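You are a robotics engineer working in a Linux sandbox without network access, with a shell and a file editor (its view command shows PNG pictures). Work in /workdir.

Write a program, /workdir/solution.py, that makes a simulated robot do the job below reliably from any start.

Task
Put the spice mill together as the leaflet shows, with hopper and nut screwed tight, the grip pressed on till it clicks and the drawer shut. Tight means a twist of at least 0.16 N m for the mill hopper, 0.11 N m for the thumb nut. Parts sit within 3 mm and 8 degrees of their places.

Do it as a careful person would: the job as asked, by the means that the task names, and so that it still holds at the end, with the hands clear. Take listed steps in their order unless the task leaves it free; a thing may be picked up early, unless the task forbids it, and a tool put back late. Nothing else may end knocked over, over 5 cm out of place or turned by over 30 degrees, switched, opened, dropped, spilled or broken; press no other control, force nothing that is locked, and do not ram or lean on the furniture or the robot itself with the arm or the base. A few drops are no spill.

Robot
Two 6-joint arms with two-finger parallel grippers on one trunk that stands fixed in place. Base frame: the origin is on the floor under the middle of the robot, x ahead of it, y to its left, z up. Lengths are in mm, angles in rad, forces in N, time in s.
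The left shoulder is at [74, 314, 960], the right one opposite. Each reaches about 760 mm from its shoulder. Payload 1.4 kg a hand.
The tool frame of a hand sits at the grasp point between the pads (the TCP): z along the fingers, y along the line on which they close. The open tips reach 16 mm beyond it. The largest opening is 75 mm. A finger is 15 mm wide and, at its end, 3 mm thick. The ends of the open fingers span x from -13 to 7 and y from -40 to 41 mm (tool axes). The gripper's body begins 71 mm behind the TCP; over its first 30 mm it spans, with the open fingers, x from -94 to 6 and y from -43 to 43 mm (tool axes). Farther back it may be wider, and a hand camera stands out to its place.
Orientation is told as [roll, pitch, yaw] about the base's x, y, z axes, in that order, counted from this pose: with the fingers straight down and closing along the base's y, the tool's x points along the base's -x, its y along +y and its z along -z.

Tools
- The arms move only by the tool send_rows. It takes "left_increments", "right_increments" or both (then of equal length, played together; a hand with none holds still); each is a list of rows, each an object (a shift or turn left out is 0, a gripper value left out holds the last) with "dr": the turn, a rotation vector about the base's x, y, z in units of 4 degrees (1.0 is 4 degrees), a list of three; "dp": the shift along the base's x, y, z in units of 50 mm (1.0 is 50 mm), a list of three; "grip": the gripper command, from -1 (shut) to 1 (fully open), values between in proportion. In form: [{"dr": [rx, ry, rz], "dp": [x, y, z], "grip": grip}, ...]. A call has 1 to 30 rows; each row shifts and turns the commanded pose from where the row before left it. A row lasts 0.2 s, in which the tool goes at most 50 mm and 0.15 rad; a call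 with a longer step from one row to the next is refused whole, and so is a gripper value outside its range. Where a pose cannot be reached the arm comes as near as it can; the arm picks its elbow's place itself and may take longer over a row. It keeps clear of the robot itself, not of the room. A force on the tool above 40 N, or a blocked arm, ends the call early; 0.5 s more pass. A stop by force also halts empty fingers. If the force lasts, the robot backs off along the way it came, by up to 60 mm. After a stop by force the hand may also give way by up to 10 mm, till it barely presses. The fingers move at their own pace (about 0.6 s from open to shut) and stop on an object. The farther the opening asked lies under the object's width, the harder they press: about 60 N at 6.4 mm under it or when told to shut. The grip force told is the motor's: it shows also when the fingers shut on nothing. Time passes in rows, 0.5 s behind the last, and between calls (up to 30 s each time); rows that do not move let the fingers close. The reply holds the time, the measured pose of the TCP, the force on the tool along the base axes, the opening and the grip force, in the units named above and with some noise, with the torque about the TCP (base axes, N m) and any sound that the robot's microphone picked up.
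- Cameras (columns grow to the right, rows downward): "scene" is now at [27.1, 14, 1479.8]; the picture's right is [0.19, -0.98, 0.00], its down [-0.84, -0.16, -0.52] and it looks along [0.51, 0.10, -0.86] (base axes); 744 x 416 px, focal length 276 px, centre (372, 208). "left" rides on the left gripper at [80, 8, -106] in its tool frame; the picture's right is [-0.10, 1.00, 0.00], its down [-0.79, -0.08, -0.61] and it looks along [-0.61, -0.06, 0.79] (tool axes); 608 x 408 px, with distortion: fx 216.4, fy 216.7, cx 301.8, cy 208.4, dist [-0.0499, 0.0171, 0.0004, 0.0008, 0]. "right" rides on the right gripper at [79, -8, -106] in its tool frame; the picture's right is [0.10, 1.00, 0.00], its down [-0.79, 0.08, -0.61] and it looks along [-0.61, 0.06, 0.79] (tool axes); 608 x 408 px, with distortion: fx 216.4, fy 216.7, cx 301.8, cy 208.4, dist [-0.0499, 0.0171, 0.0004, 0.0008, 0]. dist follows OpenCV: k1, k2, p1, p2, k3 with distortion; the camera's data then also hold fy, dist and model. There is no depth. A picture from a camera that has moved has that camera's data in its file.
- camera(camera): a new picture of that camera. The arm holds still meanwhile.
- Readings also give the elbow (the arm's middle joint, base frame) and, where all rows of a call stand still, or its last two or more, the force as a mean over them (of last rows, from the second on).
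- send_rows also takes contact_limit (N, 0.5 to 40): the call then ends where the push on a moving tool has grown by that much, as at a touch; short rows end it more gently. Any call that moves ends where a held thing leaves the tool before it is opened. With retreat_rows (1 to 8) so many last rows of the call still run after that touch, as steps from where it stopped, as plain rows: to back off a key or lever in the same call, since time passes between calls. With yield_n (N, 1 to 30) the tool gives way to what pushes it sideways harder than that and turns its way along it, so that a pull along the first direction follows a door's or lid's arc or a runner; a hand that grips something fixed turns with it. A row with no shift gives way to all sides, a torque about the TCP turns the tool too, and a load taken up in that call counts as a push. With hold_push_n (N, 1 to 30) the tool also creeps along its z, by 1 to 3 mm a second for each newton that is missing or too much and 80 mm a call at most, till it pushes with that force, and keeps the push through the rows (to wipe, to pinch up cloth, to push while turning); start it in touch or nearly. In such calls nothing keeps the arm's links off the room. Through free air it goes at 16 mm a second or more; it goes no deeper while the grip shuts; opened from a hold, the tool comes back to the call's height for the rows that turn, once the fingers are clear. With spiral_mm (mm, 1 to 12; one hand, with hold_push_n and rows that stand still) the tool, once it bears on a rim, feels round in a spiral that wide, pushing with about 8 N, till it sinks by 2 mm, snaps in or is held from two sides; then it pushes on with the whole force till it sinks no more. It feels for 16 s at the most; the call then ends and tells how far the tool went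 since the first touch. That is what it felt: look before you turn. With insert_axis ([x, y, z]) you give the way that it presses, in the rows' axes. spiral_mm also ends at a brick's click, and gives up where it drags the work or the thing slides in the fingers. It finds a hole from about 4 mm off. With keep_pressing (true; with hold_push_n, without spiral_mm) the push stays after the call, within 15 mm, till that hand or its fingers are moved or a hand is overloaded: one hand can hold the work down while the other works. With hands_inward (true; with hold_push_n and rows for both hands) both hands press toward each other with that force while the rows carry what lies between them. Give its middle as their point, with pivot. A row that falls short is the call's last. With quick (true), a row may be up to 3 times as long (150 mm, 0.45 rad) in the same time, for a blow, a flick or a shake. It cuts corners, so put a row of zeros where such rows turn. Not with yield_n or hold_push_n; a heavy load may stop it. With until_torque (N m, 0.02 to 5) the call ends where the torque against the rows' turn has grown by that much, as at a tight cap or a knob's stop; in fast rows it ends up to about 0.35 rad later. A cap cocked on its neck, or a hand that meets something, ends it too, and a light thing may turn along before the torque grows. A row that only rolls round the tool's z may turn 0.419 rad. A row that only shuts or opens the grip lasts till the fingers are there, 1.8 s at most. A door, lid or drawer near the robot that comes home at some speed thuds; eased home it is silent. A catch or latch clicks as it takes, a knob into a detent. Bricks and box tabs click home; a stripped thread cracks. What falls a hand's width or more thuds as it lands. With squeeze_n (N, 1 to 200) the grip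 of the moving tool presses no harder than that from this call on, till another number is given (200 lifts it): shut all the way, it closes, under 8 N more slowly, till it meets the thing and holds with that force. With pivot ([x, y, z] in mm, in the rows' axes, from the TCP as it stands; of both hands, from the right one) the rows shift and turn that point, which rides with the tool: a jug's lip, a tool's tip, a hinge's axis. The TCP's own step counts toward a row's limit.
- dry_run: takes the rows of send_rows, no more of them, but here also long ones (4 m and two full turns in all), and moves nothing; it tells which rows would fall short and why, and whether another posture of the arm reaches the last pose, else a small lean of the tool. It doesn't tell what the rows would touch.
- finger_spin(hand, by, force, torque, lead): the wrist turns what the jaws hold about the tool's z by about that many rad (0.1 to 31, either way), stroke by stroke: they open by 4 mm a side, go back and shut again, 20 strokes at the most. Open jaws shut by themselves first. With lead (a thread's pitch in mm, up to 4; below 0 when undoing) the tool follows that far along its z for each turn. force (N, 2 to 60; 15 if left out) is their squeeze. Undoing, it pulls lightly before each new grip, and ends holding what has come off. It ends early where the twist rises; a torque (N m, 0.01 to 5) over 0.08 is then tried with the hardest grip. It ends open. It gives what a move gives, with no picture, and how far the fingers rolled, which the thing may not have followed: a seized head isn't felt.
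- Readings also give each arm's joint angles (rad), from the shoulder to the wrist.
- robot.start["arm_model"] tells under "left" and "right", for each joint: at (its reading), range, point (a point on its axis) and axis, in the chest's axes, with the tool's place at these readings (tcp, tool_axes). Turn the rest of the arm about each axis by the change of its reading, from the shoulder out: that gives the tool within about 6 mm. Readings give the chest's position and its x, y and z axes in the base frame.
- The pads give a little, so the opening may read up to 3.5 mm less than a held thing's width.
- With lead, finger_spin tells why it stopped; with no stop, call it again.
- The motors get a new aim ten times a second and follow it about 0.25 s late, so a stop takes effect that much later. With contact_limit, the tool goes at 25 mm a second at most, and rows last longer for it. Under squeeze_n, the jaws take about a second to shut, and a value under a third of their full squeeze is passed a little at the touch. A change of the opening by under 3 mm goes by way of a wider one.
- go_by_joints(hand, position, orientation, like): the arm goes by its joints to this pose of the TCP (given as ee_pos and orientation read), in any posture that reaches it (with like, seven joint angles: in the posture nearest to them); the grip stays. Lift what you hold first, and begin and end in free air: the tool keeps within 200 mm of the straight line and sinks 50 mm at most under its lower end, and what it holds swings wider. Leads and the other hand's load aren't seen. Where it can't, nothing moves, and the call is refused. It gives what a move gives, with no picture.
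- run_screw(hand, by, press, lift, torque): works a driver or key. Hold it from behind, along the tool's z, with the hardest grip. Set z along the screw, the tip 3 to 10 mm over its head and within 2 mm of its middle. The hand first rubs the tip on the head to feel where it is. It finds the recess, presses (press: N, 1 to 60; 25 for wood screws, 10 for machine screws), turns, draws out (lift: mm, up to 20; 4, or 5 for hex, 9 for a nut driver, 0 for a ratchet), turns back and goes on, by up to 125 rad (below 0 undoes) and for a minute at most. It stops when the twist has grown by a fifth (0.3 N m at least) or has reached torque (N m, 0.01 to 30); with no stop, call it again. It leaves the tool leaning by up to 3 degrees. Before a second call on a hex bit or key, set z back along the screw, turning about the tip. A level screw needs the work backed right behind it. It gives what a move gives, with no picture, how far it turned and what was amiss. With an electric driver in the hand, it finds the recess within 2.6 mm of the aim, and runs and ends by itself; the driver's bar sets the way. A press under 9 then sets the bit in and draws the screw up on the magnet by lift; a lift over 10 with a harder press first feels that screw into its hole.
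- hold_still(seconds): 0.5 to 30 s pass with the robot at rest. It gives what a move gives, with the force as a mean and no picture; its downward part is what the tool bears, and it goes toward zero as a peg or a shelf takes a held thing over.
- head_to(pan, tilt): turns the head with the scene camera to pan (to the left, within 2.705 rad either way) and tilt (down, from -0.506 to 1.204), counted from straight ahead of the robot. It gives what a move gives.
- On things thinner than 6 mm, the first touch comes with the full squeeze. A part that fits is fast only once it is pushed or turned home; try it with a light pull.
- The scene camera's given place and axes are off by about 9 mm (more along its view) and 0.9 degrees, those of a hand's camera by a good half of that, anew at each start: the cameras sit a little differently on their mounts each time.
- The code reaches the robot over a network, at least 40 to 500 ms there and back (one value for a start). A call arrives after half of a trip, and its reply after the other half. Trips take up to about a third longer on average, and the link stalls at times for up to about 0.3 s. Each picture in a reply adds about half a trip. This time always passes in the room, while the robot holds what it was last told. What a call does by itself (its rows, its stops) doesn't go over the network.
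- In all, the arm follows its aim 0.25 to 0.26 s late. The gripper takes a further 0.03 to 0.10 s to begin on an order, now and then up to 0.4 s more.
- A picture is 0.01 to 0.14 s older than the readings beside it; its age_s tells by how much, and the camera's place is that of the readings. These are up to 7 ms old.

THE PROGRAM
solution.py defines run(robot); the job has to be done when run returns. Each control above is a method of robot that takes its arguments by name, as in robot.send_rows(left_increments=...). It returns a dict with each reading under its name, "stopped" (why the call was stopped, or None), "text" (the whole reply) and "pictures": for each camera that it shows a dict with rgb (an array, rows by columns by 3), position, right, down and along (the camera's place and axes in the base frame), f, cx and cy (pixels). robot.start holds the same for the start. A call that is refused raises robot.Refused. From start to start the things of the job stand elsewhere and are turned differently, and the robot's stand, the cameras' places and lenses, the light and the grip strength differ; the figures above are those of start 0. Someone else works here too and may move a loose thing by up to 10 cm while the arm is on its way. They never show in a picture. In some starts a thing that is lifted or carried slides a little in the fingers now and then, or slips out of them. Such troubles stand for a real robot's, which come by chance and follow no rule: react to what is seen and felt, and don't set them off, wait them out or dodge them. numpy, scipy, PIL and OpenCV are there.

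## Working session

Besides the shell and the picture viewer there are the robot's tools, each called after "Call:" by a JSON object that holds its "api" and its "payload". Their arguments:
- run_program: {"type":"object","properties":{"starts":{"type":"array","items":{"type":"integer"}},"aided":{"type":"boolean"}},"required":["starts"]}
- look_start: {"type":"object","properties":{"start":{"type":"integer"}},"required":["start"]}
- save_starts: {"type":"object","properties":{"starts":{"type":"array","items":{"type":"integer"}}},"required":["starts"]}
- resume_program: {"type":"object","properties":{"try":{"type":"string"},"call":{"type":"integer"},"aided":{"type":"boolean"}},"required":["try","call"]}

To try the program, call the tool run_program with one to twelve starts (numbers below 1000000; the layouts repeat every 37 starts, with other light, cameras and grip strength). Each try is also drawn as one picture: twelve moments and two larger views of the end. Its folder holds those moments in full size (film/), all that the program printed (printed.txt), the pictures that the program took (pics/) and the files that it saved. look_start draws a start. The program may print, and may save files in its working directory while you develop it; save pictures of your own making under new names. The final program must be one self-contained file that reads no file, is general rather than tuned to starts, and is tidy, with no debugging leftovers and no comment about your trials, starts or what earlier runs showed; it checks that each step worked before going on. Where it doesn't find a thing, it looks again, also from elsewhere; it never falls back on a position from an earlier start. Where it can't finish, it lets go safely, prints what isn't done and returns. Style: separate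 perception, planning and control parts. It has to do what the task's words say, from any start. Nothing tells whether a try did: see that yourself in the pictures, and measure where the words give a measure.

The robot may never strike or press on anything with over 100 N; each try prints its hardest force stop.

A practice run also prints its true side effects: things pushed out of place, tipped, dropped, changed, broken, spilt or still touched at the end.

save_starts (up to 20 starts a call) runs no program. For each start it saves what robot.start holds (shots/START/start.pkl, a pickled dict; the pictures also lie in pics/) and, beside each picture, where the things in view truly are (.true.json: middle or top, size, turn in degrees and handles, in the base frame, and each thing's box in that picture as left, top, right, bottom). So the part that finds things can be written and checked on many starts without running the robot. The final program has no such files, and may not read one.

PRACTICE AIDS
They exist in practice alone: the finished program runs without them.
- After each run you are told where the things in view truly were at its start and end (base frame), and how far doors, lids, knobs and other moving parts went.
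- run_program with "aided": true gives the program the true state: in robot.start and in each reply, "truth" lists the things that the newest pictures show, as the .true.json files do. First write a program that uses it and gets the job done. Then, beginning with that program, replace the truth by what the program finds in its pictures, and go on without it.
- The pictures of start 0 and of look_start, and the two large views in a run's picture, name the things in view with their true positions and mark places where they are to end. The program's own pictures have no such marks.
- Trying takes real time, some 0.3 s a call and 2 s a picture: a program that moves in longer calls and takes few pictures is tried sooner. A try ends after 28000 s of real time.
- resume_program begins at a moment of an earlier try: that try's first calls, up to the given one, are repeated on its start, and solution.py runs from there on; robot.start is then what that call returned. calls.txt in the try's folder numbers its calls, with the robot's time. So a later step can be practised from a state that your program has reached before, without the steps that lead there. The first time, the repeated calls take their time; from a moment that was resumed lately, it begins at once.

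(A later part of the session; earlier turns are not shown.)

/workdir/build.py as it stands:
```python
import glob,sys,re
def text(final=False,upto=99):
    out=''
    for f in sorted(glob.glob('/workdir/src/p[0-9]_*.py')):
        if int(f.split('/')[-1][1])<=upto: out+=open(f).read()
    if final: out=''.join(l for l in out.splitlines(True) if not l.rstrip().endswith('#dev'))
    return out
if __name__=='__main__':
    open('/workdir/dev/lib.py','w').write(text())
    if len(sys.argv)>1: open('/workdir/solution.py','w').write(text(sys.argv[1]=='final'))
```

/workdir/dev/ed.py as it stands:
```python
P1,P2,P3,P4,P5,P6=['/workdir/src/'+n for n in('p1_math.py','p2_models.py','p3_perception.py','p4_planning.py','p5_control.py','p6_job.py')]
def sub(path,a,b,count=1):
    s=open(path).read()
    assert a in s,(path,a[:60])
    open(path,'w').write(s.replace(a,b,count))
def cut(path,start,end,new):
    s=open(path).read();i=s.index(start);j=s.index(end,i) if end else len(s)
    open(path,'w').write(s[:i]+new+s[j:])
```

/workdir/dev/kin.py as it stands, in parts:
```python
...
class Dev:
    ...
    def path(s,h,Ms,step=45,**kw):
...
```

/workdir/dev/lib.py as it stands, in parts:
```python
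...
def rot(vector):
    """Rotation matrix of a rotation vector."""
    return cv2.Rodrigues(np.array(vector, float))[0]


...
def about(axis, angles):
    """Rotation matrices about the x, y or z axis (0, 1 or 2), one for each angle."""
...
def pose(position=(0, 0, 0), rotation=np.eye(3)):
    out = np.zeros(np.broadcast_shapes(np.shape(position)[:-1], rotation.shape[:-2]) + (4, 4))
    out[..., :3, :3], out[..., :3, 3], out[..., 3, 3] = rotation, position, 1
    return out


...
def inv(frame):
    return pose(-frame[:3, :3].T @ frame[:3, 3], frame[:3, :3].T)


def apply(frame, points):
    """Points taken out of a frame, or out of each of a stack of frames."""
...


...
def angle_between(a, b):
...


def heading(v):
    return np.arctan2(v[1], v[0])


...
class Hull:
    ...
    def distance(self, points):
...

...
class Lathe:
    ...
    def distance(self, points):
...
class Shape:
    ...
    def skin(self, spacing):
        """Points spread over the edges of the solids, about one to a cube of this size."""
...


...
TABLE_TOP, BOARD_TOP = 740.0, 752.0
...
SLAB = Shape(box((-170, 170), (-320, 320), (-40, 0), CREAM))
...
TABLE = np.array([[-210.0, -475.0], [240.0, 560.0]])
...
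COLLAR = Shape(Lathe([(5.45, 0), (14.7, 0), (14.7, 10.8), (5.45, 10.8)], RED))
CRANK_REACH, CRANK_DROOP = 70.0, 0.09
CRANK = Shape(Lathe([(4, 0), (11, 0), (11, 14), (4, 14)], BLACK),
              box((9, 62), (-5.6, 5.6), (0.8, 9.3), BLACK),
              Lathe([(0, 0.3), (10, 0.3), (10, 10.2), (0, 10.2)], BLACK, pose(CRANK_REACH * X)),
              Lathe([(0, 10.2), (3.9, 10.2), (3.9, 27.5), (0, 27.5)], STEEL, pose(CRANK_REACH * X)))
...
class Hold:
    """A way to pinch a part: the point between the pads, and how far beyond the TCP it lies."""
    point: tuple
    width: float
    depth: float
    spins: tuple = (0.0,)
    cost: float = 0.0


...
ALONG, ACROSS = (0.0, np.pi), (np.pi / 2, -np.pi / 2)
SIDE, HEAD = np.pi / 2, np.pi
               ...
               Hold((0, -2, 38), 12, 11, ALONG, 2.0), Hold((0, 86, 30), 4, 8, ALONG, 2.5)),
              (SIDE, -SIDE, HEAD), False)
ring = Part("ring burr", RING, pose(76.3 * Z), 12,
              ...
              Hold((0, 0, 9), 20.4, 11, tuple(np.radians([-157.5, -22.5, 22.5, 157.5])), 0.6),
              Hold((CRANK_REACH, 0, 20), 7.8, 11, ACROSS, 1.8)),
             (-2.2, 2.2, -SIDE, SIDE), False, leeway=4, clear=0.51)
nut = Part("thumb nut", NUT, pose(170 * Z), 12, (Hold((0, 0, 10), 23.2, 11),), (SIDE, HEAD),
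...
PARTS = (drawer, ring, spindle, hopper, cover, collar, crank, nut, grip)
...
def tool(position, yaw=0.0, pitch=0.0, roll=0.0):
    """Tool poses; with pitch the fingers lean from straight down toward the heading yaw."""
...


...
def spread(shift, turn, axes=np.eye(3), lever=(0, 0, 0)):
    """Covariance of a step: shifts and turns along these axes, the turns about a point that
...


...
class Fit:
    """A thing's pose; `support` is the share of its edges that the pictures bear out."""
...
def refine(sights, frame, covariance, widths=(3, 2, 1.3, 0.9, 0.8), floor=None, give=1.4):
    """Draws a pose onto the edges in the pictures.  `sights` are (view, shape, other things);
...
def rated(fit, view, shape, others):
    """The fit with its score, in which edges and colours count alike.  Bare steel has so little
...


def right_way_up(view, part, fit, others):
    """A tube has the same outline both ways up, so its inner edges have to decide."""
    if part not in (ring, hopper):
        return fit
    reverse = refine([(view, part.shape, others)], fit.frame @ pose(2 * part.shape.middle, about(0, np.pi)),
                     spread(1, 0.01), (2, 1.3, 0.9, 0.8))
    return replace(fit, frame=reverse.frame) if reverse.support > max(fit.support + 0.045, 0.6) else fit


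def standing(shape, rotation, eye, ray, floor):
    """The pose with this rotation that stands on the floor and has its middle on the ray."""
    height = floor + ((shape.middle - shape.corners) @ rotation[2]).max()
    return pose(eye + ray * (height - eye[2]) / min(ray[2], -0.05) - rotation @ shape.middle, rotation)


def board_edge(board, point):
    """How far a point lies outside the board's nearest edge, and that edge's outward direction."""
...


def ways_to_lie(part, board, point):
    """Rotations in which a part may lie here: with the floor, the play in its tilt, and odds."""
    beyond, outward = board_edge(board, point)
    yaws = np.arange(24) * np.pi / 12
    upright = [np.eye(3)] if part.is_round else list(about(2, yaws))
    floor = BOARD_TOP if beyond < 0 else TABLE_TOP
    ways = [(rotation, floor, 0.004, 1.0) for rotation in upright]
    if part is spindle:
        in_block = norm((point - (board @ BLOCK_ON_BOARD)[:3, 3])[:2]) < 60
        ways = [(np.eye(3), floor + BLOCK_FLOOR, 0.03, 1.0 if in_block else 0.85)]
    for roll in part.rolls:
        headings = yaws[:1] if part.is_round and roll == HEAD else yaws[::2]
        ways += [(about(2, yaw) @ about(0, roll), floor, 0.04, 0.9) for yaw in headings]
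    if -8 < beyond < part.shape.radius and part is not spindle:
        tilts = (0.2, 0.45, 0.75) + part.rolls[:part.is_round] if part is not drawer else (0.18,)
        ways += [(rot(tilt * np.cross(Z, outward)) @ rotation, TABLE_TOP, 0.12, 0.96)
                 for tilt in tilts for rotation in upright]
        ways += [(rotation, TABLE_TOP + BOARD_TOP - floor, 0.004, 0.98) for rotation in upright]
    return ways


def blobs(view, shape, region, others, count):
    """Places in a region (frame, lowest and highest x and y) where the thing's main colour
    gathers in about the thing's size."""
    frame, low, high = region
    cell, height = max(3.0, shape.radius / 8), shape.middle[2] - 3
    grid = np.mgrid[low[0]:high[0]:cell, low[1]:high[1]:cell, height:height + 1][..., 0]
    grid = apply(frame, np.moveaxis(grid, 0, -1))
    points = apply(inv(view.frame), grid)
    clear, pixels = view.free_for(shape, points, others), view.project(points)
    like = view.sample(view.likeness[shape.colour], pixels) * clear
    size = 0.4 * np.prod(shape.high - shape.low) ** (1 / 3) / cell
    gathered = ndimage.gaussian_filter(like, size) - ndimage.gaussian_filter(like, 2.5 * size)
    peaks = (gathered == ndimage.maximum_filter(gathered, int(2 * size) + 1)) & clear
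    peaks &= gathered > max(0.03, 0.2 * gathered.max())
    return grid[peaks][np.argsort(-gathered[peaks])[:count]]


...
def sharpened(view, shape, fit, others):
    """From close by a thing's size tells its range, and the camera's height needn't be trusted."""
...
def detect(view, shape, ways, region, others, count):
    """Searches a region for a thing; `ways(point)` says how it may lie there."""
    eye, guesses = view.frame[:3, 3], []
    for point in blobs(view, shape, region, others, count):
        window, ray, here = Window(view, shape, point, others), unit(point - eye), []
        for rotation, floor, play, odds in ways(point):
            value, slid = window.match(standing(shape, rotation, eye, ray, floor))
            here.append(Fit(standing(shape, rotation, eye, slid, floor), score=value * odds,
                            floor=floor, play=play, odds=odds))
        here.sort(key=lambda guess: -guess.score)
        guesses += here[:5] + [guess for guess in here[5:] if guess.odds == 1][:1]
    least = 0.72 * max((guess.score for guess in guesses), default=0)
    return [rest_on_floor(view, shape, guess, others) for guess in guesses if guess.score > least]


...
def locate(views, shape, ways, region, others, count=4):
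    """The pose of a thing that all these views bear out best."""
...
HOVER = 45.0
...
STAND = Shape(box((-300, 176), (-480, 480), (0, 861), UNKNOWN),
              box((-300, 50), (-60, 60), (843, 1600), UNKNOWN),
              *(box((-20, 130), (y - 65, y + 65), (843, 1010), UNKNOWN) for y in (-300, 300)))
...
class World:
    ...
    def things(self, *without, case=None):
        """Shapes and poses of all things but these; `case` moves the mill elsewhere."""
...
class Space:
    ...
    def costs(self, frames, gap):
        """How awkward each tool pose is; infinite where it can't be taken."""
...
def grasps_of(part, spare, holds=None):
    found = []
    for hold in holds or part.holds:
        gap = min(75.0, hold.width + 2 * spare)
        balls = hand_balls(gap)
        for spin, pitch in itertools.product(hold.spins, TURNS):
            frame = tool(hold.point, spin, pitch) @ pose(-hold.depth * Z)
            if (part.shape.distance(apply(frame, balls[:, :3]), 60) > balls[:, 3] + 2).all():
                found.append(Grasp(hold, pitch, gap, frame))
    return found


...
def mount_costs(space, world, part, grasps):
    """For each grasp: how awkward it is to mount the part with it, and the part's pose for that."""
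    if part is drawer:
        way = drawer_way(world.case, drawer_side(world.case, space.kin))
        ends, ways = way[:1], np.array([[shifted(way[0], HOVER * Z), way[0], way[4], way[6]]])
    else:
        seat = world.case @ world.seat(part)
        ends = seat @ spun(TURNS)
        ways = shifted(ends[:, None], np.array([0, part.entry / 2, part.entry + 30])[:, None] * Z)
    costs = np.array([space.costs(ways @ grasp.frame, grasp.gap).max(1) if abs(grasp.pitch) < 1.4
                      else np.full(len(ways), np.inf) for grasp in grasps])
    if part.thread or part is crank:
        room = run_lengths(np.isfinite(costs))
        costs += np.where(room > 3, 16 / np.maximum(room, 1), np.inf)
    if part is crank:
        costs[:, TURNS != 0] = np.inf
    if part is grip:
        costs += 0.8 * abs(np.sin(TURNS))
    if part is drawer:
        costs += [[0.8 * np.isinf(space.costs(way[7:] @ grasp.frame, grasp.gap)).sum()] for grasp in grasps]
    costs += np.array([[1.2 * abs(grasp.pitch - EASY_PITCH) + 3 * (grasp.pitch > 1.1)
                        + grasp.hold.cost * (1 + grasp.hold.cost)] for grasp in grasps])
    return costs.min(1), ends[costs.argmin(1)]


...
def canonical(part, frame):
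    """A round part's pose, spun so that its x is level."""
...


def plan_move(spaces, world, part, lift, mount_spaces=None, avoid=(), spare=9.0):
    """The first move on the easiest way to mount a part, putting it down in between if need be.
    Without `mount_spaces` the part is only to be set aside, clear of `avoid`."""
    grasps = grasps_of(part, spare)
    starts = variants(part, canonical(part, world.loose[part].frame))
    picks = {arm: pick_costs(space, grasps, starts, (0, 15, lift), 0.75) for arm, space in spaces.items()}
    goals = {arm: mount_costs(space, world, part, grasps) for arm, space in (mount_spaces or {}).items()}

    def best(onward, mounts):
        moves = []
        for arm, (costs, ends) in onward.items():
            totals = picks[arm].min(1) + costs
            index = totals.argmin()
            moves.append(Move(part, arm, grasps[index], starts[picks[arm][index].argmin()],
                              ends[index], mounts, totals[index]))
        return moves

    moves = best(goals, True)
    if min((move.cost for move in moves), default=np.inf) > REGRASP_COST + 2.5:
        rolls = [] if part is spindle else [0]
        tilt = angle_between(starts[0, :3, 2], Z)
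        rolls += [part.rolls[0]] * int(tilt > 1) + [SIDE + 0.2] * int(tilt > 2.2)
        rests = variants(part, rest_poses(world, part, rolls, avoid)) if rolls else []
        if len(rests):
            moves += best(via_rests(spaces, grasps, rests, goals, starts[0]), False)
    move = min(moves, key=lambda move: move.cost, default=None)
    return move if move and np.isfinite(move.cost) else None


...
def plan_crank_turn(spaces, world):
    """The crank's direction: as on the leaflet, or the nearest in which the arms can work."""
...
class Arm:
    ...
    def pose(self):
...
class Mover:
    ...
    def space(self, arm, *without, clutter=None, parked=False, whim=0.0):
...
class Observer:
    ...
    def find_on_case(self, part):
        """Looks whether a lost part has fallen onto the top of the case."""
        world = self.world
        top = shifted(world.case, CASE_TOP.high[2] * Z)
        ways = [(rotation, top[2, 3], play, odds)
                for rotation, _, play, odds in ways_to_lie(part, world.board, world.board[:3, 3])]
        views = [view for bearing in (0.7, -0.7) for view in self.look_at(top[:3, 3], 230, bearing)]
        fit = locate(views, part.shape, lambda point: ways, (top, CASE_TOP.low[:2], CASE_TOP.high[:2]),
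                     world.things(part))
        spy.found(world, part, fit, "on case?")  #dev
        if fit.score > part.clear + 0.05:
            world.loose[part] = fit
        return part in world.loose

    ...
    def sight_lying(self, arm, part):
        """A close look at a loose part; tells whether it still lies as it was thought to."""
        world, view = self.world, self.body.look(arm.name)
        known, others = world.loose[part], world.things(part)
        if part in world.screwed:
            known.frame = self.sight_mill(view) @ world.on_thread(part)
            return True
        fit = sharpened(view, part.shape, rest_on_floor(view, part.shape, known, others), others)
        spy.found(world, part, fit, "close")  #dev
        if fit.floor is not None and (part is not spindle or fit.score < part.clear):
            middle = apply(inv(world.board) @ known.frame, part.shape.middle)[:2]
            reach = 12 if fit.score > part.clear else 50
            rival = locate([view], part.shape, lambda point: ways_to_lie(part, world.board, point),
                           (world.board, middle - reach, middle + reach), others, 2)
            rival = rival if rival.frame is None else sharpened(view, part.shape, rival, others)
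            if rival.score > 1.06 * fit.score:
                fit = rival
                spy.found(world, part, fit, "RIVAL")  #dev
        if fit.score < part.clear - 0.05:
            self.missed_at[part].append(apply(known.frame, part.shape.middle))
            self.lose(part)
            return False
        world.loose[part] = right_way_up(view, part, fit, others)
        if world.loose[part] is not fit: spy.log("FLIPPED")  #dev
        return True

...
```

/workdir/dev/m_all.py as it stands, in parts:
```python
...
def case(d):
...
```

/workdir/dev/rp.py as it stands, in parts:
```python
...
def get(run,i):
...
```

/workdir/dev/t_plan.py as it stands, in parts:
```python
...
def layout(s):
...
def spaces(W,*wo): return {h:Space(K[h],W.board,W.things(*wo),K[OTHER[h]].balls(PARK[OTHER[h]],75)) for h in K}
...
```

View /workdir/v/a.png

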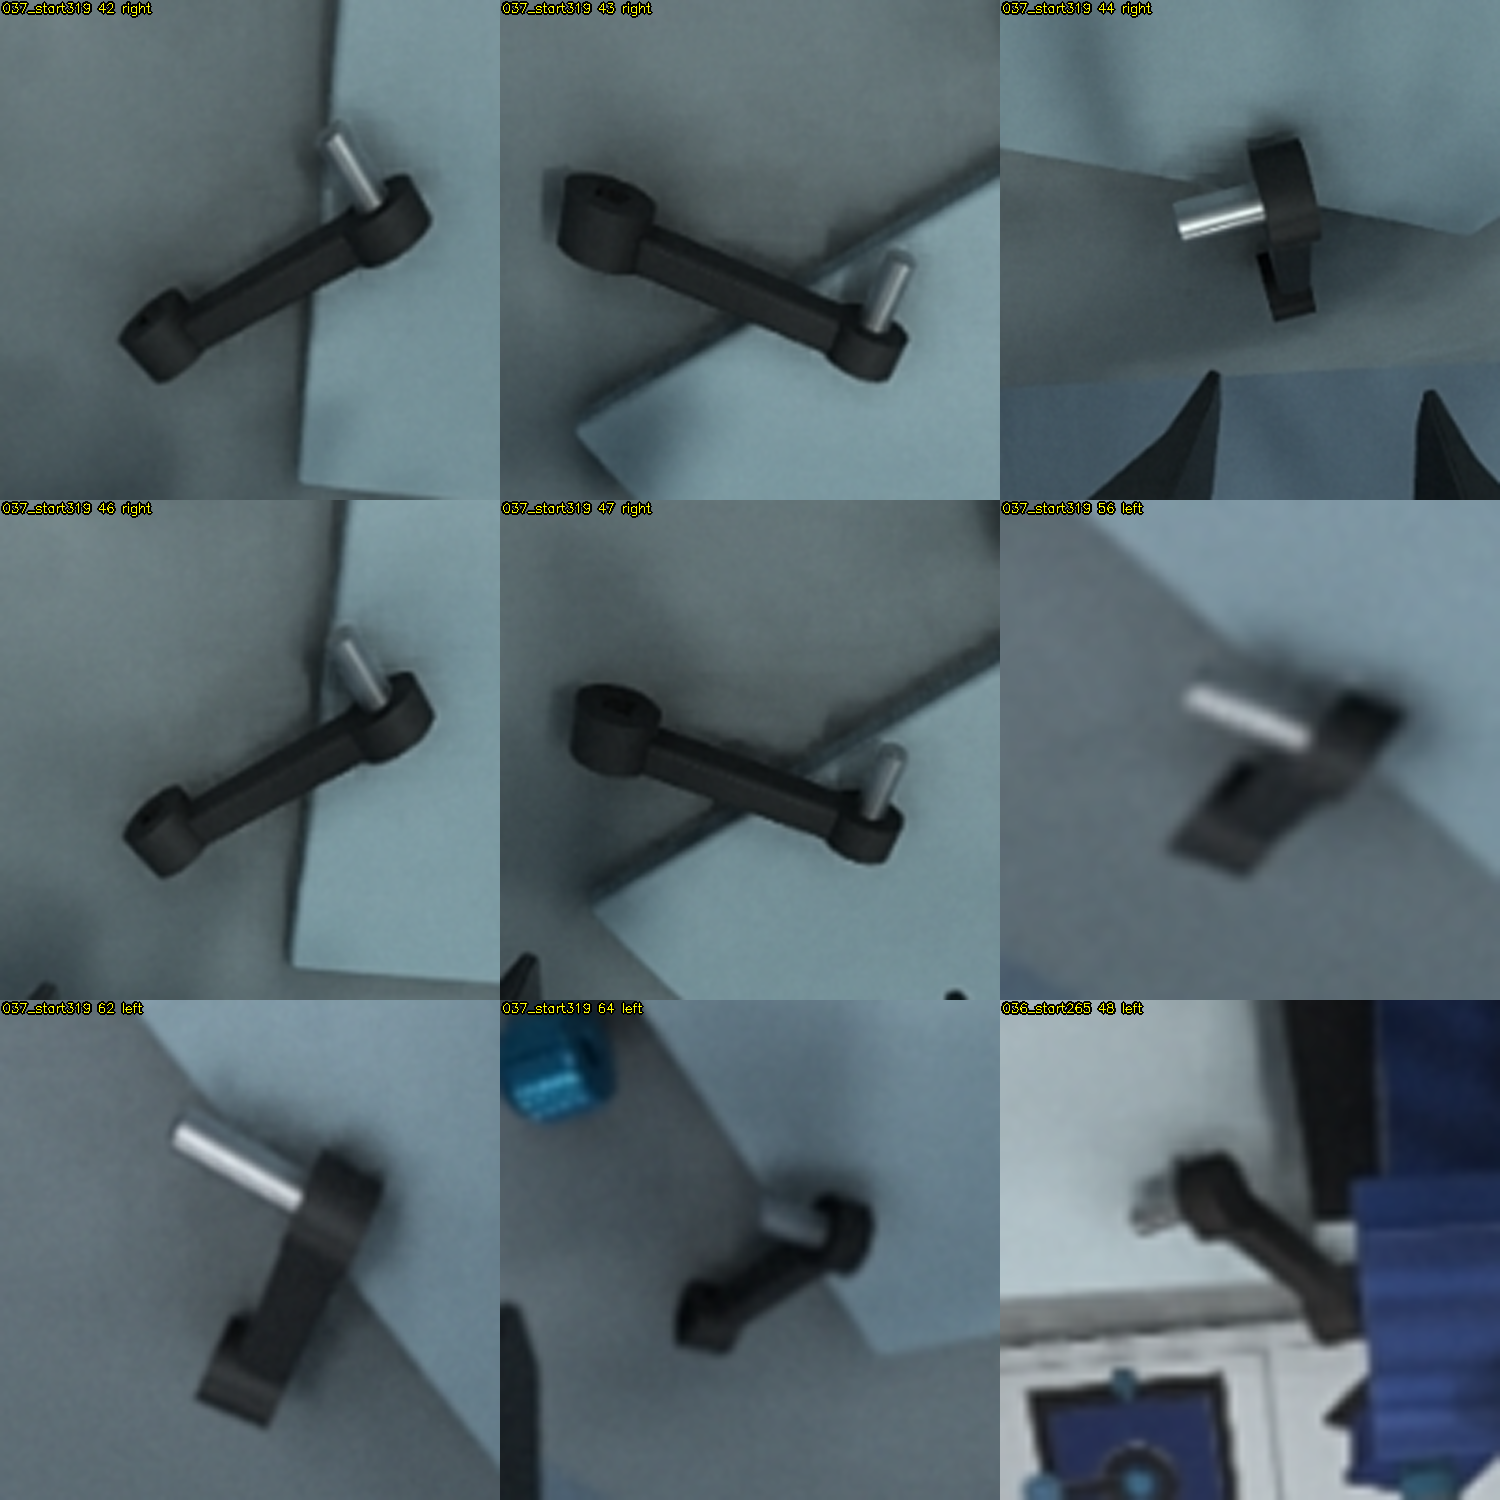

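```bash
cd /workdir; for f in runs/02[5-9]_*/log.txt runs/03*_*/log.txt; do grep -v '^[23]' $f | awk -v f=$(basename $(dirname $f)) '/MOVE/{mv=$0} /slipped out/{s=$0; w=1; next} w&&/(find|on mill\?)/{print f, substr(s,3,60), "=>", substr($0,18,130); w=0}'; done | cut -c1-220; ls -d runs/02[5-9]_* runs/03*_* | wc -l
```

```text
028_start75  442s c250 #53 SETBACK the cover slipped out of the fingers => find cover 0.85 (0.82) at [333. 482. 762.] tilt 0 |true err [-0.3  2.1  0.3] tilt 0
028_start77  136s c54 #17 SETBACK the drawer slipped out of the fingers => ind drawer 0.43 (0.36) at [213.  47. 771.] tilt 0 |true err [  3.9 -44.  -42.5] tilt 64 dyaw 76.4
028_start85  539s c292 #53 SETBACK the thumb nut slipped out of the fing => find thumb nut 0.55 (0.55) at [493. -56. 763.] tilt 0 |true err [ 1.9  3.1 -0.9] tilt 148
028_start87  452s c239 #44 SETBACK the crank slipped out of the fingers => find crank 0.74 (0.79) at [ 540. -207.  766.] tilt 0 |true err [-3.  -1.8 -0.2] tilt 0 dyaw 0.2
029_start122  188s c85 #22 SETBACK the ring burr slipped out of the finge => ind ring burr 0.76 (0.78) at [584. 350. 765.] tilt 0 |true err [-2.6  4.9  0.9] tilt 0
029_start122  407s c224 #40 SETBACK the cover slipped out of the fingers => find cover 0.88 (0.82) at [426. 244. 763.] tilt 0 |true err [-2.9  2.7  1.3] tilt 0
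029_start128  640s c401 #64 SETBACK the crank slipped out of the fingers => find crank 0.66 (0.80) at [408.  21. 767.] tilt 0 |true err [-1.  -3.3  1.4] tilt 0 dyaw -0.0
029_start136  167s c71 #20 SETBACK the drawer slipped out of the fingers => ind drawer 0.80 (0.75) at [ 632. -184.  774.] tilt 0 |true err [-0.9 -0.7 -0.1] tilt 0 dyaw -0.1
029_start143  636s c365 #61 SETBACK the crank slipped out of the fingers => on mill? crank 0.11 [  1.2   1.1 149.3]
033_start150  128s c54 #17 SETBACK the cover slipped out of the fingers => ind cover 0.83 (0.79) at [367.  -1. 763.] tilt 0 |true err [-1.9  1.   0.9] tilt 0
033_start160  240s c100 #24 SETBACK the ring burr slipped out of the fing => find ring burr 0.76 (0.74) at [411. 249. 764.] tilt 0 |true err [-3.   1.2  0.4] tilt 0
034_start204  451s c235 #40 SETBACK the cover slipped out of the fingers => find cover 0.69 (0.55) at [450. 381. 761.] tilt 0 |true err [ 4.4  1.1 -8.1] tilt 18
034_start205  465s c237 #41 SETBACK the cover slipped out of the fingers => find cover 0.85 (0.82) at [331. 103. 764.] tilt 0 |true err [-1.5  0.   1.9] tilt 0
034_start205  656s c350 #61 SETBACK the thumb nut slipped out of the fing => find thumb nut 0.79 (0.81) at [ 455. -207.  762.] tilt 0 |true err [ 0.5 -0.6 -0.1] tilt 0
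034_start209  169s c71 #20 SETBACK the drawer slipped out of the fingers => ind drawer 0.75 (0.77) at [348.  38. 811.] tilt 91 |true err [-2.  -0.5  1.4] tilt 90 dyaw 0.6
034_start209  270s c119 #28 SETBACK the ring burr slipped out of the fing => find ring burr 0.74 (0.77) at [329. 189. 765.] tilt 0 |true err [-1.8  0.7  0.6] tilt 0
034_start215  138s c56 #17 SETBACK the cover slipped out of the fingers => n mill? cover 0.18 [-0.1  1.2 47.9]
035_start222  448s c228 #39 SETBACK the cover slipped out of the fingers => find cover 0.84 (0.79) at [581. 308. 763.] tilt 0 |true err [ 4.3 -0.8  1.1] tilt 0
035_start241  594s c294 #51 SETBACK the thumb nut slipped out of the fing => on mill? thumb nut 0.11 [-0.3 -1.4 -3.2]
035_start254  315s c168 #36 SETBACK the hopper slipped out of the fingers => find hopper 0.77 (0.77) at [406. 345. 777.] tilt 0 |true err [-3.1  2.5 -0. ] tilt 0
036_start293  289s c149 #32 SETBACK the hopper slipped out of the fingers => find hopper 0.80 (0.76) at [487. 329. 778.] tilt 0 |true err [-0.5  1.4  1.1] tilt 0
037_start313  560s c258 #46 SETBACK the crank slipped out of the fingers => find crank 0.54 (0.78) at [516. -16. 765.] tilt 0 |true err [-1.5 -2.7 -0.6] tilt 0 dyaw 0.3
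037_start314  268s c124 #29 SETBACK the hopper slipped out of the fingers => find hopper 0.81 (0.78) at [561. 249. 779.] tilt 0 |true err [-0.8 -0.2  2.1] tilt 0
037_start314  609s c303 #53 SETBACK the thumb nut slipped out of the fing => find thumb nut 0.80 (0.84) at [ 375. -254.  762.] tilt 0 |true err [ 0.3 -1.2  0. ] tilt 0
037_start319  490s c224 #40 SETBACK the crank slipped out of the fingers => find crank 0.53 (0.68) at [ 527. -164.  764.] tilt 25 |true err [4.8 1.7 8.2] tilt 90 dyaw 1.1
107
```

```bash
cd /workdir/dev; ls; cat par.sh; cat > t_fallen.py <<'E'
"""t_fallen.py shard part : can a fallen part be brought to the mill?"""
from t_plan import *
import sys
BY={p.name:p for p in PARTS};shard=int(sys.argv[1]);N=int(os.environ.get('N',8))
def scene(p,roll,rng):
    W=layout(int(rng.integers(37)));home=apply(W.loose[p].frame,p.shape.middle)
    for o in PARTS[:PARTS.index(p)]: del W.loose[o];W.mounted[o]=o.seat
    del W.loose[p]
    while True:
        c=home+(W.case[:3,3]-home)*rng.uniform(0,1)**2+rng.normal(0,35,3);c[2]=752
        b,_=board_edge(W.board,c)
        R=about(2,rng.uniform(-3.14,3.14))@about(0,roll)
        F=pose(c-(R@p.shape.middle)*[1,1,0],R);F[2,3]+=(752 if b<0 else 740)-apply(F,p.shape.corners)[:,2].min()
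        pts=apply(F,p.shape.skin(8))
        if b>0 and SLAB.distance(apply(inv(W.board),pts),5).min()<0: continue
        if all(s.distance(apply(inv(f),pts),5).min()>2 for s,f in W.things()+[(STAND,np.eye(4))]): break
    W.loose[p]=Fit(F);return W
for name in sys.argv[2:]:
  p=BY[name]
  for roll in (0,)*(p is not spindle)+p.rolls:
    rng=np.random.default_rng(shard+10);res=[];t=time.time()
    for k in range(N):
        W=scene(p,roll,rng);S=spaces(W,p);o=''
        if p is crank: W.crank_turn=plan_crank_turn(S,W)
        at=(apply(W.loose[p].frame,p.shape.middle)-W.case[:3,3])[:2].round().astype(int)
        for k in range(5):
            m=plan_move(S,W,p,HOVER,S) or plan_move(S,W,p,HOVER,S,spare=4.5)
            if not m: o+='!%s'%at;break
            o+=m.arm[0] if not m.mounts else m.arm[0].upper()
            if m.mounts: break
            F=m.end
            if p.is_round and abs(angle_between(F[:3,2],Z)-SIDE-0.2)<0.01: F=canonical(p,F);F=F@pose(rotation=about(0,-0.2*np.sign(F[2,1])))
            W.loose[p]=Fit(F)
        res.append(o)
    print('%-9s roll %5.2f %s  %.0fs'%(name,roll,' '.join(res),time.time()-t),flush=True)
E
time bash par.sh t_fallen.py crank drawer spindle cover
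```

```text
__pycache__
arm.pkl
cal.pkl
cal_025_start37.pkl
cal_025_start39.pkl
cal_025_start43.pkl
cal_025_start44.pkl
cal_025_start46.pkl
cal_025_start47.pkl
cal_025_start48.pkl
cal_025_start51.pkl
cal_025_start54.pkl
cal_025_start60.pkl
cal_025_start62.pkl
cal_025_start68.pkl
cl.py
collect.py
data.py
ed.py
ex.py
kin.py
lib.py
log_13.pkl
m_all.py
m_arm.py
m_arm2.py
m_case.py
m_fing.py
m_fr.py
m_fr2.py
mfit.py
names.py
o1.txt
o2.txt
pal0.pkl
pal1.pkl
par.sh
rp.py
spy.py
st_hop.pkl
st_hop2.pkl
sv.py
t1.py
t2.py
t_b.py
t_board.py
t_cal.py
t_close.py
t_crank.py
t_crank2.py
t_crank3.py
t_held.py
t_held2.py
t_knob.py
t_like.py
t_noplan.py
t_pal.py
t_plan.py
t_probe.py
t_r.py
t_regrip.py
t_sag.py
t_scene.py
t_scores.py
t_stiff.py
t_swing.py
t_top.py
t_why.py
t_wide.py
t_x.py
t_y.py
cd /workdir; python3 build.py; cd dev; export OMP_NUM_THREADS=1 OPENBLAS_NUM_THREADS=1
f=$1; shift
python3 $f 0 "$@" > o1.txt 2>&1 &
python3 $f 1 "$@" > o2.txt 2>&1
wait; cat o1.txt o2.txt
crank     roll  0.00 rL rL R R L R L R  24s
crank     roll -2.20 ![  25 -280] ![  66 -137] ![  38 -162] ![ -42 -138] ![  74 -284] ![155 -54] ![-139 -276] ![ -49 -127]  53s
crank     roll  2.20 ![  25 -280] ![  66 -137] ![  38 -162] ![ -42 -138] ![  74 -284] ![210 -60] ![  -1 -146] ![ -13 -189]  56s
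crank     roll -1.57 R L ![  38 -162] L ![  74 -284] ![155 -54] R ![ -49 -127]  43s
crank     roll  1.57 ![  25 -280] ![  66 -137] ![  38 -162] ![ -42 -138] ![  74 -284] ![210 -60] ![  -1 -146] ![ -13 -189]  42s
drawer    roll  0.00 L L R rL L R rR L  9s
drawer    roll  1.57 lL lrL rL rL rL rL lrL rrL  45s
drawer    roll -1.57 ![ -75 -207] rL ![  66 -188] ![ -35 -101] ![ -80 -102] ![-117 -129] ![ -81 -108] rL  51s
drawer    roll  3.14 rlL ![-118 -132] rlrL ![ -35 -101] lrrL rlrL rlR rlL  67s
spindle   roll  1.68 L L lL lR ![ 47 196] L ![ 71 148] lL  14s
cover     roll  0.00 L R L L L R L L  3s
cover     roll  2.50 lL rL lL lL lL lL lL lL  15s
crank     roll  0.00 L rL rR R rL R R lL  44s
crank     roll -2.20 ![  95 -193] ![  95 -167] ![ -22 -153] ![ -18 -300] ![ -96 -298] ![  29 -227] ![  37 -166] ![  52 -124]  59s
crank     roll  2.20 ![  95 -193] ![  95 -167] ![ -22 -153] ![ -18 -300] ![ -96 -298] ![  29 -227] ![  37 -166] ![  52 -124]  52s
crank     roll -1.57 ![  95 -193] ![  95 -167] ![ -22 -153] ![ -18 -300] R R R L  41s
crank     roll  1.57 ![  95 -193] ![  95 -167] ![ -22 -153] ![ -18 -300] ![ -96 -298] ![  29 -227] ![  37 -166] ![  52 -124]  47s
drawer    roll  0.00 rL R rL R L L L L  13s
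drawer    roll  1.57 rrL rL lrL rL rrR lR rrR rlL  66s
drawer    roll -1.57 rL ![-120 -154] R ![-100 -172] R rL ![-116 -119] rL  37s
drawer    roll  3.14 ![ -46 -154] rlrL ![ -66 -123] rlrL lrrL rlR rlL lrrL  79s
spindle   roll  1.68 lL lR lR lL lL ![ 74 173] lL ![ 68 136]  13s
cover     roll  0.00 L L L L R L R L  2s
cover     roll  2.50 lL lR lL lL lL lL lL lL  13s
real	7m46.459s
user	14m35.551s
sys	0m2.862s
```

```bash
cd /workdir; cat > /tmp/e.py <<'E'
import sys;sys.path.insert(0,'/workdir/dev')
from ed import *
sub(P2,'''    """A way to pinch a part: the point between the pads, and how far beyond the TCP it lies."""
    point: tuple
    width: float
    depth: float
    spins: tuple = (0.0,)
    cost: float = 0.0
''','''    """A way to pinch a part: the point between the pads, and how far beyond the TCP it lies.  With
    `roll` it is for a part that lies on its side."""
    point: tuple
    width: float
    depth: float
    spins: tuple = (0.0,)
    cost: float = 0.0
    roll: float = 0.0
''')
sub(P2,"(SIDE, -SIDE, HEAD), False)","(-SIDE, HEAD), False)")
sub(P2,'''              Hold((CRANK_REACH, 0, 20), 7.8, 11, ACROSS, 1.8)),
             (-2.2, 2.2, -SIDE, SIDE), False, leeway=4, clear=0.51)''','''              Hold((CRANK_REACH, 0, 20), 7.8, 11, ACROSS, 2.2), Hold((35, 0, 5), 8.5, 11, ALONG, 0.3, SIDE)),
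             (-SIDE, SIDE), False, leeway=4, clear=0.51)''')
sub(P4,'''            frame = tool(hold.point, spin, pitch) @ pose(-hold.depth * Z)
            if (part.shape''','''            frame = pose(hold.point, about(0, hold.roll)) @ tool(0 * Z, spin, pitch) @ pose(-hold.depth * Z)
            if (part.shape''')
sub(P4,'''    costs = np.array([space.costs(ways @ grasp.frame, grasp.gap).max(1) if abs(grasp.pitch) < 1.4
                      else np.full(len(ways), np.inf) for grasp in grasps])''','''    costs = np.array([np.full(len(ways), np.inf) if abs(grasp.pitch) > 1.4 or grasp.hold.roll
                      else space.costs(ways @ grasp.frame, grasp.gap).max(1) for grasp in grasps])''')
sub(P4,'''        rolls += [part.rolls[0]] * int(tilt > 1) + [SIDE + 0.2] * int(tilt > 2.2)
''','''        side = part.rolls[0] * np.sign(starts[0, 2, 1] * part.rolls[0] if part is crank else 1)
        rolls += [side] * int(tilt > 1) + [np.sign(side) * (SIDE + 0.2)] * int(tilt > 2.2)
''')
cut(P3,'    for roll in part.rolls:\n        headings','def blobs(','''    rolled = [about(2, yaw) @ about(0, roll) for roll in part.rolls
              for yaw in (yaws[:1] if part.is_round and roll == HEAD else yaws[::2])]
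    ways += [(rotation, floor, 0.04, 0.93) for rotation in rolled]
    if -8 < beyond < part.shape.radius and part is not spindle:
        tilts = (0.2, 0.45, 0.75) + part.rolls[:part.is_round] if part is not drawer else (0.18,)
        ways += [(rot(tilt * np.cross(Z, outward)) @ rotation, TABLE_TOP, 0.12, 0.96)
                 for tilt in tilts for rotation in upright]
        ways += [(rotation, TABLE_TOP + BOARD_TOP - floor, 0.004, 0.98) for rotation in upright]
    if abs(beyond) < part.shape.radius and part in (crank, spindle, grip):
        ways += [(rot(0.15 * np.cross(Z, outward)) @ rotation, TABLE_TOP, 0.12, 0.93) for rotation in rolled]
    return ways


''')
E
python3 /tmp/e.py; python3 build.py; cd dev; cat > /tmp/q.py <<'E'
import sys;sys.path.insert(0,'/workdir/dev')
from rp import *
import spy
for run,ii in [('037_start319',k) for k in ((42,43),(44,),(46,47),(55,56),(61,62),(63,64))]+[('036_start265',(48,))]:
    V=[get(run,i) for i in ii];W=V[-1][1];t=V[-1][2]['truth']['mill crank'];t0=time.time()
    f=locate([v[0] for v in V],CRANK,lambda p:ways_to_lie(crank,W.board,p),(W.board,*TABLE),W.things(crank))
    v=V[-1][0];g=sharpened(v,CRANK,f,W.things(crank))
    for f in (f,g): print(ii,'%.2f (%.2f) odds %.2f'%(f.score,f.support,f.odds),(apply(f.frame,CRANK.middle)-t['centre']).round(1),'tilt %.0f'%spy.tilt(f.frame),'slope %.0f yaw %.0f'%(np.degrees(f.frame[2,0]),np.degrees(heading(f.frame[:3,0]))),'%.1fs'%(time.time()-t0))
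E
python3 /tmp/q.py
```

```text
(42, 43) 0.53 (0.61) odds 0.93 [14.7  8.7 -0.8] tilt 91 slope 6 yaw 125 3.9s
(42, 43) 0.51 (0.61) odds 0.93 [14.3  8.4  0.6] tilt 90 slope 7 yaw 126 3.9s
(44,) 0.41 (0.58) odds 0.93 [13.1  9.   1. ] tilt 90 slope 10 yaw 127 1.5s
(44,) 0.41 (0.57) odds 0.93 [13.   9.1  1.1] tilt 90 slope 10 yaw 127 1.5s
(46, 47) 0.61 (0.79) odds 0.93 [ 1.3 -0.9 -0.2] tilt 90 slope 7 yaw 129 3.2s
(46, 47) 0.58 (0.79) odds 0.93 [ 1.2 -1.3  0.5] tilt 90 slope 8 yaw 130 3.2s
(55, 56) 0.45 (0.60) odds 0.93 [14.6  5.4  1.2] tilt 87 slope 10 yaw 127 3.4s
(55, 56) 0.45 (0.60) odds 0.93 [14.6  5.3  1.2] tilt 87 slope 10 yaw 127 3.4s
(61, 62) 0.40 (0.38) odds 0.98 [10.6 -0.3  9.1] tilt 0 slope -0 yaw 122 4.1s
(61, 62) 0.41 (0.39) odds 0.98 [12.1 -2.1  7.2] tilt 0 slope -0 yaw 122 4.1s
(63, 64) 0.50 (0.66) odds 0.93 [23.2  2.  -0.7] tilt 91 slope 7 yaw 126 3.3s
(63, 64) 0.50 (0.66) odds 0.93 [23.4  1.9 -0.8] tilt 91 slope 7 yaw 126 3.3s
(48,) 0.59 (0.76) odds 0.93 [ 3.  -0.4  1. ] tilt 89 slope -1 yaw -156 2.3s
(48,) 0.59 (0.76) odds 0.93 [ 3.2 -0.4  0.9] tilt 88 slope -1 yaw -155 2.3s
```

```bash
cd /workdir; cat > /tmp/e.py <<'E'
import sys;sys.path.insert(0,'/workdir/dev')
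from ed import *
sub(P3,'''        guesses += here[:5] + [guess for guess in here[5:] if guess.odds == 1][:1]
''','''        tried = 12 if shape is CRANK else 5
        guesses += here[:tried] + [guess for guess in here[tried:] if guess.odds == 1][:1]
''')
E
python3 /tmp/e.py; python3 build.py; cd dev; python3 /tmp/q.py
```

```text
(42, 43) 0.60 (0.80) odds 0.93 [ 1.9 -0.9 -0.2] tilt 89 slope 6 yaw 129 4.8s
(42, 43) 0.58 (0.79) odds 0.93 [ 1.7 -1.3  0.8] tilt 89 slope 8 yaw 130 4.8s
(44,) 0.41 (0.58) odds 0.93 [13.1  9.   1. ] tilt 90 slope 10 yaw 127 2.4s
(44,) 0.41 (0.57) odds 0.93 [13.   9.1  1.1] tilt 90 slope 10 yaw 127 2.4s
(46, 47) 0.61 (0.79) odds 0.93 [ 1.3 -1.1  0.1] tilt 90 slope 8 yaw 130 4.7s
(46, 47) 0.58 (0.79) odds 0.93 [ 1.2 -1.3  0.5] tilt 90 slope 8 yaw 130 4.7s
(55, 56) 0.50 (0.70) odds 0.93 [ 1.  -1.7 -1.1] tilt 94 slope 6 yaw 129 3.3s
(55, 56) 0.50 (0.69) odds 0.93 [ 0.8 -1.6 -0.9] tilt 94 slope 6 yaw 129 3.3s
(61, 62) 0.51 (0.56) odds 0.93 [18.4  1.2 -1.2] tilt 91 slope 6 yaw 127 4.5s
(61, 62) 0.51 (0.56) odds 0.93 [17.2  2.7  0.8] tilt 91 slope 8 yaw 127 4.5s
(63, 64) 0.55 (0.75) odds 0.93 [ 9.9 -7.3 -0.4] tilt 89 slope 7 yaw 128 4.1s
(63, 64) 0.55 (0.75) odds 0.93 [11.1 -7.8 -1.2] tilt 88 slope 7 yaw 128 4.1s
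(48,) 0.59 (0.76) odds 0.93 [ 3.  -0.4  1. ] tilt 89 slope -1 yaw -156 2.6s
(48,) 0.59 (0.76) odds 0.93 [ 3.2 -0.4  0.9] tilt 88 slope -1 yaw -155 2.6s
```

```bash
cd /workdir; cat > /tmp/e.py <<'E'
import sys;sys.path.insert(0,'/workdir/dev')
from ed import *
cut(P3,'def right_way_up(','def standing(','''def right_way_up(view, part, fit, others):
    """A tube has the same outline both ways up, so its inner edges have to decide; for a crank on
    its side, the pale pin has to."""
    if part not in (ring, hopper) and not (part is crank and fit.frame[2, 2] < 0.5):
        return fit
    flip = pose(2 * (CRANK_ARM if part is crank else part.shape.middle)[2] * Z, about(0, np.pi))
    reverse = refine([(view, part.shape, others)], fit.frame @ flip, spread(1, 0.01), (2, 1.3, 0.9, 0.8))
    if reverse.support < max(fit.support + 0.045, 0.6):
        return fit
    return rated(replace(fit, frame=reverse.frame, support=reverse.support), view, part.shape, others)


''')
sub(P2,'CRANK_REACH, CRANK_DROOP = 70.0, 0.09','CRANK_REACH, CRANK_DROOP, CRANK_ARM = 70.0, 0.09, (35, 0, 5)')
sub(P2,'Hold((35, 0, 5), 8.5','Hold(CRANK_ARM, 8.5')
sub(P6,'''        if fit.score < part.clear - 0.05:
            self.missed_at''','''        before = fit  #dev
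        fit = right_way_up(view, part, fit, others)
        if before is not fit: spy.log("FLIPPED %.2f > %.2f" % (before.support, fit.support))  #dev
        if fit.score < part.clear - 0.05:
            self.missed_at''')
sub(P6,'''        world.loose[part] = right_way_up(view, part, fit, others)
        if world.loose[part] is not fit: spy.log("FLIPPED")  #dev
''','''        world.loose[part] = fit
''')
E
python3 /tmp/e.py; python3 build.py; cd dev; sed -i 's/g=sharpened(v,CRANK,f,W.things(crank))/g=right_way_up(v,crank,sharpened(v,CRANK,f,W.things(crank)),W.things(crank))/' /tmp/q.py; python3 /tmp/q.py; grep -v '^[23]' ../runs/037_start312/log.txt | sed -n '/MOVE hopper/,/MOVE cover/p' | cut -c3-200; python3 rp.py ../v/a.png 3 600 held 037_start312:33,34,35,36; python3 rp.py ../v/b.png 3 600 raw 037_start312:33,34,35,36,37,39
```

```text
(42, 43) 0.60 (0.80) odds 0.93 [ 1.9 -0.9 -0.2] tilt 89 slope 6 yaw 129 4.1s
(42, 43) 0.58 (0.79) odds 0.93 [ 1.7 -1.3  0.8] tilt 89 slope 8 yaw 130 4.1s
(44,) 0.41 (0.58) odds 0.93 [13.1  9.   1. ] tilt 90 slope 10 yaw 127 1.9s
(44,) 0.44 (0.76) odds 0.93 [ 0.5 -0.   1.2] tilt 90 slope 9 yaw 129 1.9s
(46, 47) 0.61 (0.79) odds 0.93 [ 1.3 -1.1  0.1] tilt 90 slope 8 yaw 130 4.2s
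(46, 47) 0.58 (0.79) odds 0.93 [ 1.2 -1.3  0.5] tilt 90 slope 8 yaw 130 4.2s
(55, 56) 0.50 (0.70) odds 0.93 [ 1.  -1.7 -1.1] tilt 94 slope 6 yaw 129 3.5s
(55, 56) 0.50 (0.69) odds 0.93 [ 0.8 -1.6 -0.9] tilt 94 slope 6 yaw 129 3.5s
(61, 62) 0.51 (0.56) odds 0.93 [18.4  1.2 -1.2] tilt 91 slope 6 yaw 127 4.6s
(61, 62) 0.55 (0.71) odds 0.93 [ 4.3 -6.   1.4] tilt 89 slope 7 yaw 129 4.6s
(63, 64) 0.55 (0.75) odds 0.93 [ 9.9 -7.3 -0.4] tilt 89 slope 7 yaw 128 4.6s
(63, 64) 0.55 (0.75) odds 0.93 [11.1 -7.8 -1.2] tilt 88 slope 7 yaw 128 4.6s
(48,) 0.59 (0.76) odds 0.93 [ 3.  -0.4  1. ] tilt 89 slope -1 yaw -156 3.0s
(48,) 0.59 (0.76) odds 0.93 [ 3.2 -0.4  0.9] tilt 88 slope -1 yaw -155 3.0s
 275s c134 #31 MOVE hopper left mount hold (0, 0, 38) pitch 29>45 gap 75 cost 2.1 to [481.  98. 829.]
 282s c137 #32 close hopper 0.73 (0.70) at [432. 438. 774.] tilt 17 |true err [-4.3  1.8  1.7] tilt 17
 286s c140 #32 picked gap 56.8 miss [ 0.7 -0.3  1. ]
 296s c145 #33 held 0.80 [-1.1  0.4  1.5] [ 0.3  0.4 -0. ]; wide 0.83 [-2.1  0.6  2.1] [ 0.2  2.2 -0.4] |true err [-0.2 -0.8  4.2] tilt 0 own tilt 0.8
 296s c145 #33 mill 0.75 [ 0.5 -1.5  1.7] [0.02 0.09 0.12]
 306s c153 #33   lower (0, 0): 9.8 F [-2.8, 2.2, 3.5]
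 306s c154 #34 held 0.75 [-1.7  0.2  0.1] [-0.3  1.9 -0. ]; wide 0.75 [-1.7  0.3  0.1] [-0.4  2.  -0.1] |true err [-2.4  0.1  2.7] tilt 1 own tilt 1.7
 306s c154 #34 mill 0.66 [-1.4 -0.2  1.6] [ 0.08  0.17 -0.28]
 306s c154 #34   seen at [-0.5 -0.4 10.1]
 312s c158 #34   lower (0, 0): 11.6 F [-3.1, 1.4, 4.6]
 312s c159 #35 held 0.77 [ 0.2  0.  -0.6] [-0.4 -0.1 -0. ]; wide 0.79 [ 0.5 -0.  -0.8] [-0.5  0.5 -0.4] |true err [-0.9  1.2  2.7] tilt 0 own tilt 0.6
 312s c159 #35 mill 0.67 [-1.   0.6  1.3] [ 0.05  0.16 -0.23]
 312s c159 #35 SETBACK the hopper is the wrong way up
 324s c164 #36 held 0.85 [ 0.5 -0.3 -0.8] [ 0.  -0.1  0.1]; wide 0.85 [ 0.5 -0.3 -0.8] [ 0.1 -0.1  0.1] |true err [-3.7 -1.6  5.3] tilt 89 own tilt 91.5
 329s c169 #37 close hopper 0.85 (0.84) at [344.  52. 787.] tilt 90 |true err [-2.8 -0.9  5.6] tilt 90
 337s c172 #38 MOVE hopper right ASIDE hold (0, 0, 38) pitch 30>120 gap 75 cost 6.5 to [ 322. -121.  781.]
 346s c176 #39 close hopper 0.73 (0.66) at [347.  52. 784.] tilt 91 |true err [-0.2 -1.1  2.8] tilt 90
 346s c176 #39 FLIPPED
 353s c179 #40 MOVE hopper left mount hold (0, 0, 38) pitch -29>60 gap 75 cost 3.1 to [481.  98. 829.]
 362s c183 #41 close hopper 0.79 (0.83) at [345.  53. 785.] tilt 90 |true err [-2.  -0.   4.2] tilt 90
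 366s c186 #41 picked gap 57.3 miss [-0.2  1.   0.4]
 374s c191 #42 held 0.89 [-1.1  0.7  2.2] [ 0.4 -0.5 -0.1]; wide 0.89 [-1.1  0.6  2.2] [ 0.6 -0.5 -0.7] |true err [0.5 1.4 3.9] tilt 1 own tilt 0.4
 374s c191 #42 mill 0.84 [ 1.5 -0.3  0.8] [0.05 0.08 0.08]
 384s c199 #42   lower (0, 0): 9.5 F [-4.0, 2.7, 5.0]
 384s c200 #43 held 0.80 [-1.1 -0.1  0.6] [-0.8  4.4  0. ]; wide 0.80 [-1.2 -0.1  0.4] [-0.8  5.   2.2] |true err [-1.3  0.9  3.8] tilt 5 own tilt 3.4
 384s c200 #43 mill 0.60 [-1.9  0.7  2.2] [ 0.03  0.07 -0.21]
 384s c200 #43   seen at [ 2.3 -1.3  8.7]
 388s c203 #43   lower (0, 0): 7.0 F [-5.4, 3.3, 3.9]
 388s c203 #43 strokes -1.40 1.54
 490s c228 #43   stroke 1.95 h -2.3 M -0.10 STOP
 502s c243 #43 TIGHT 2.01 turns [0.09, 0.18, 0.16, 0.22, 0.24, 0.23, 0.24, 0.22, 0.25, 0.29, 0.27, 0.45, 0.75]
 508s c247 #44 MOVE cover left mount hold (0, 0, 18) pitch 30>30 gap 39 cost 0.3 to [481.  98. 874.]
```

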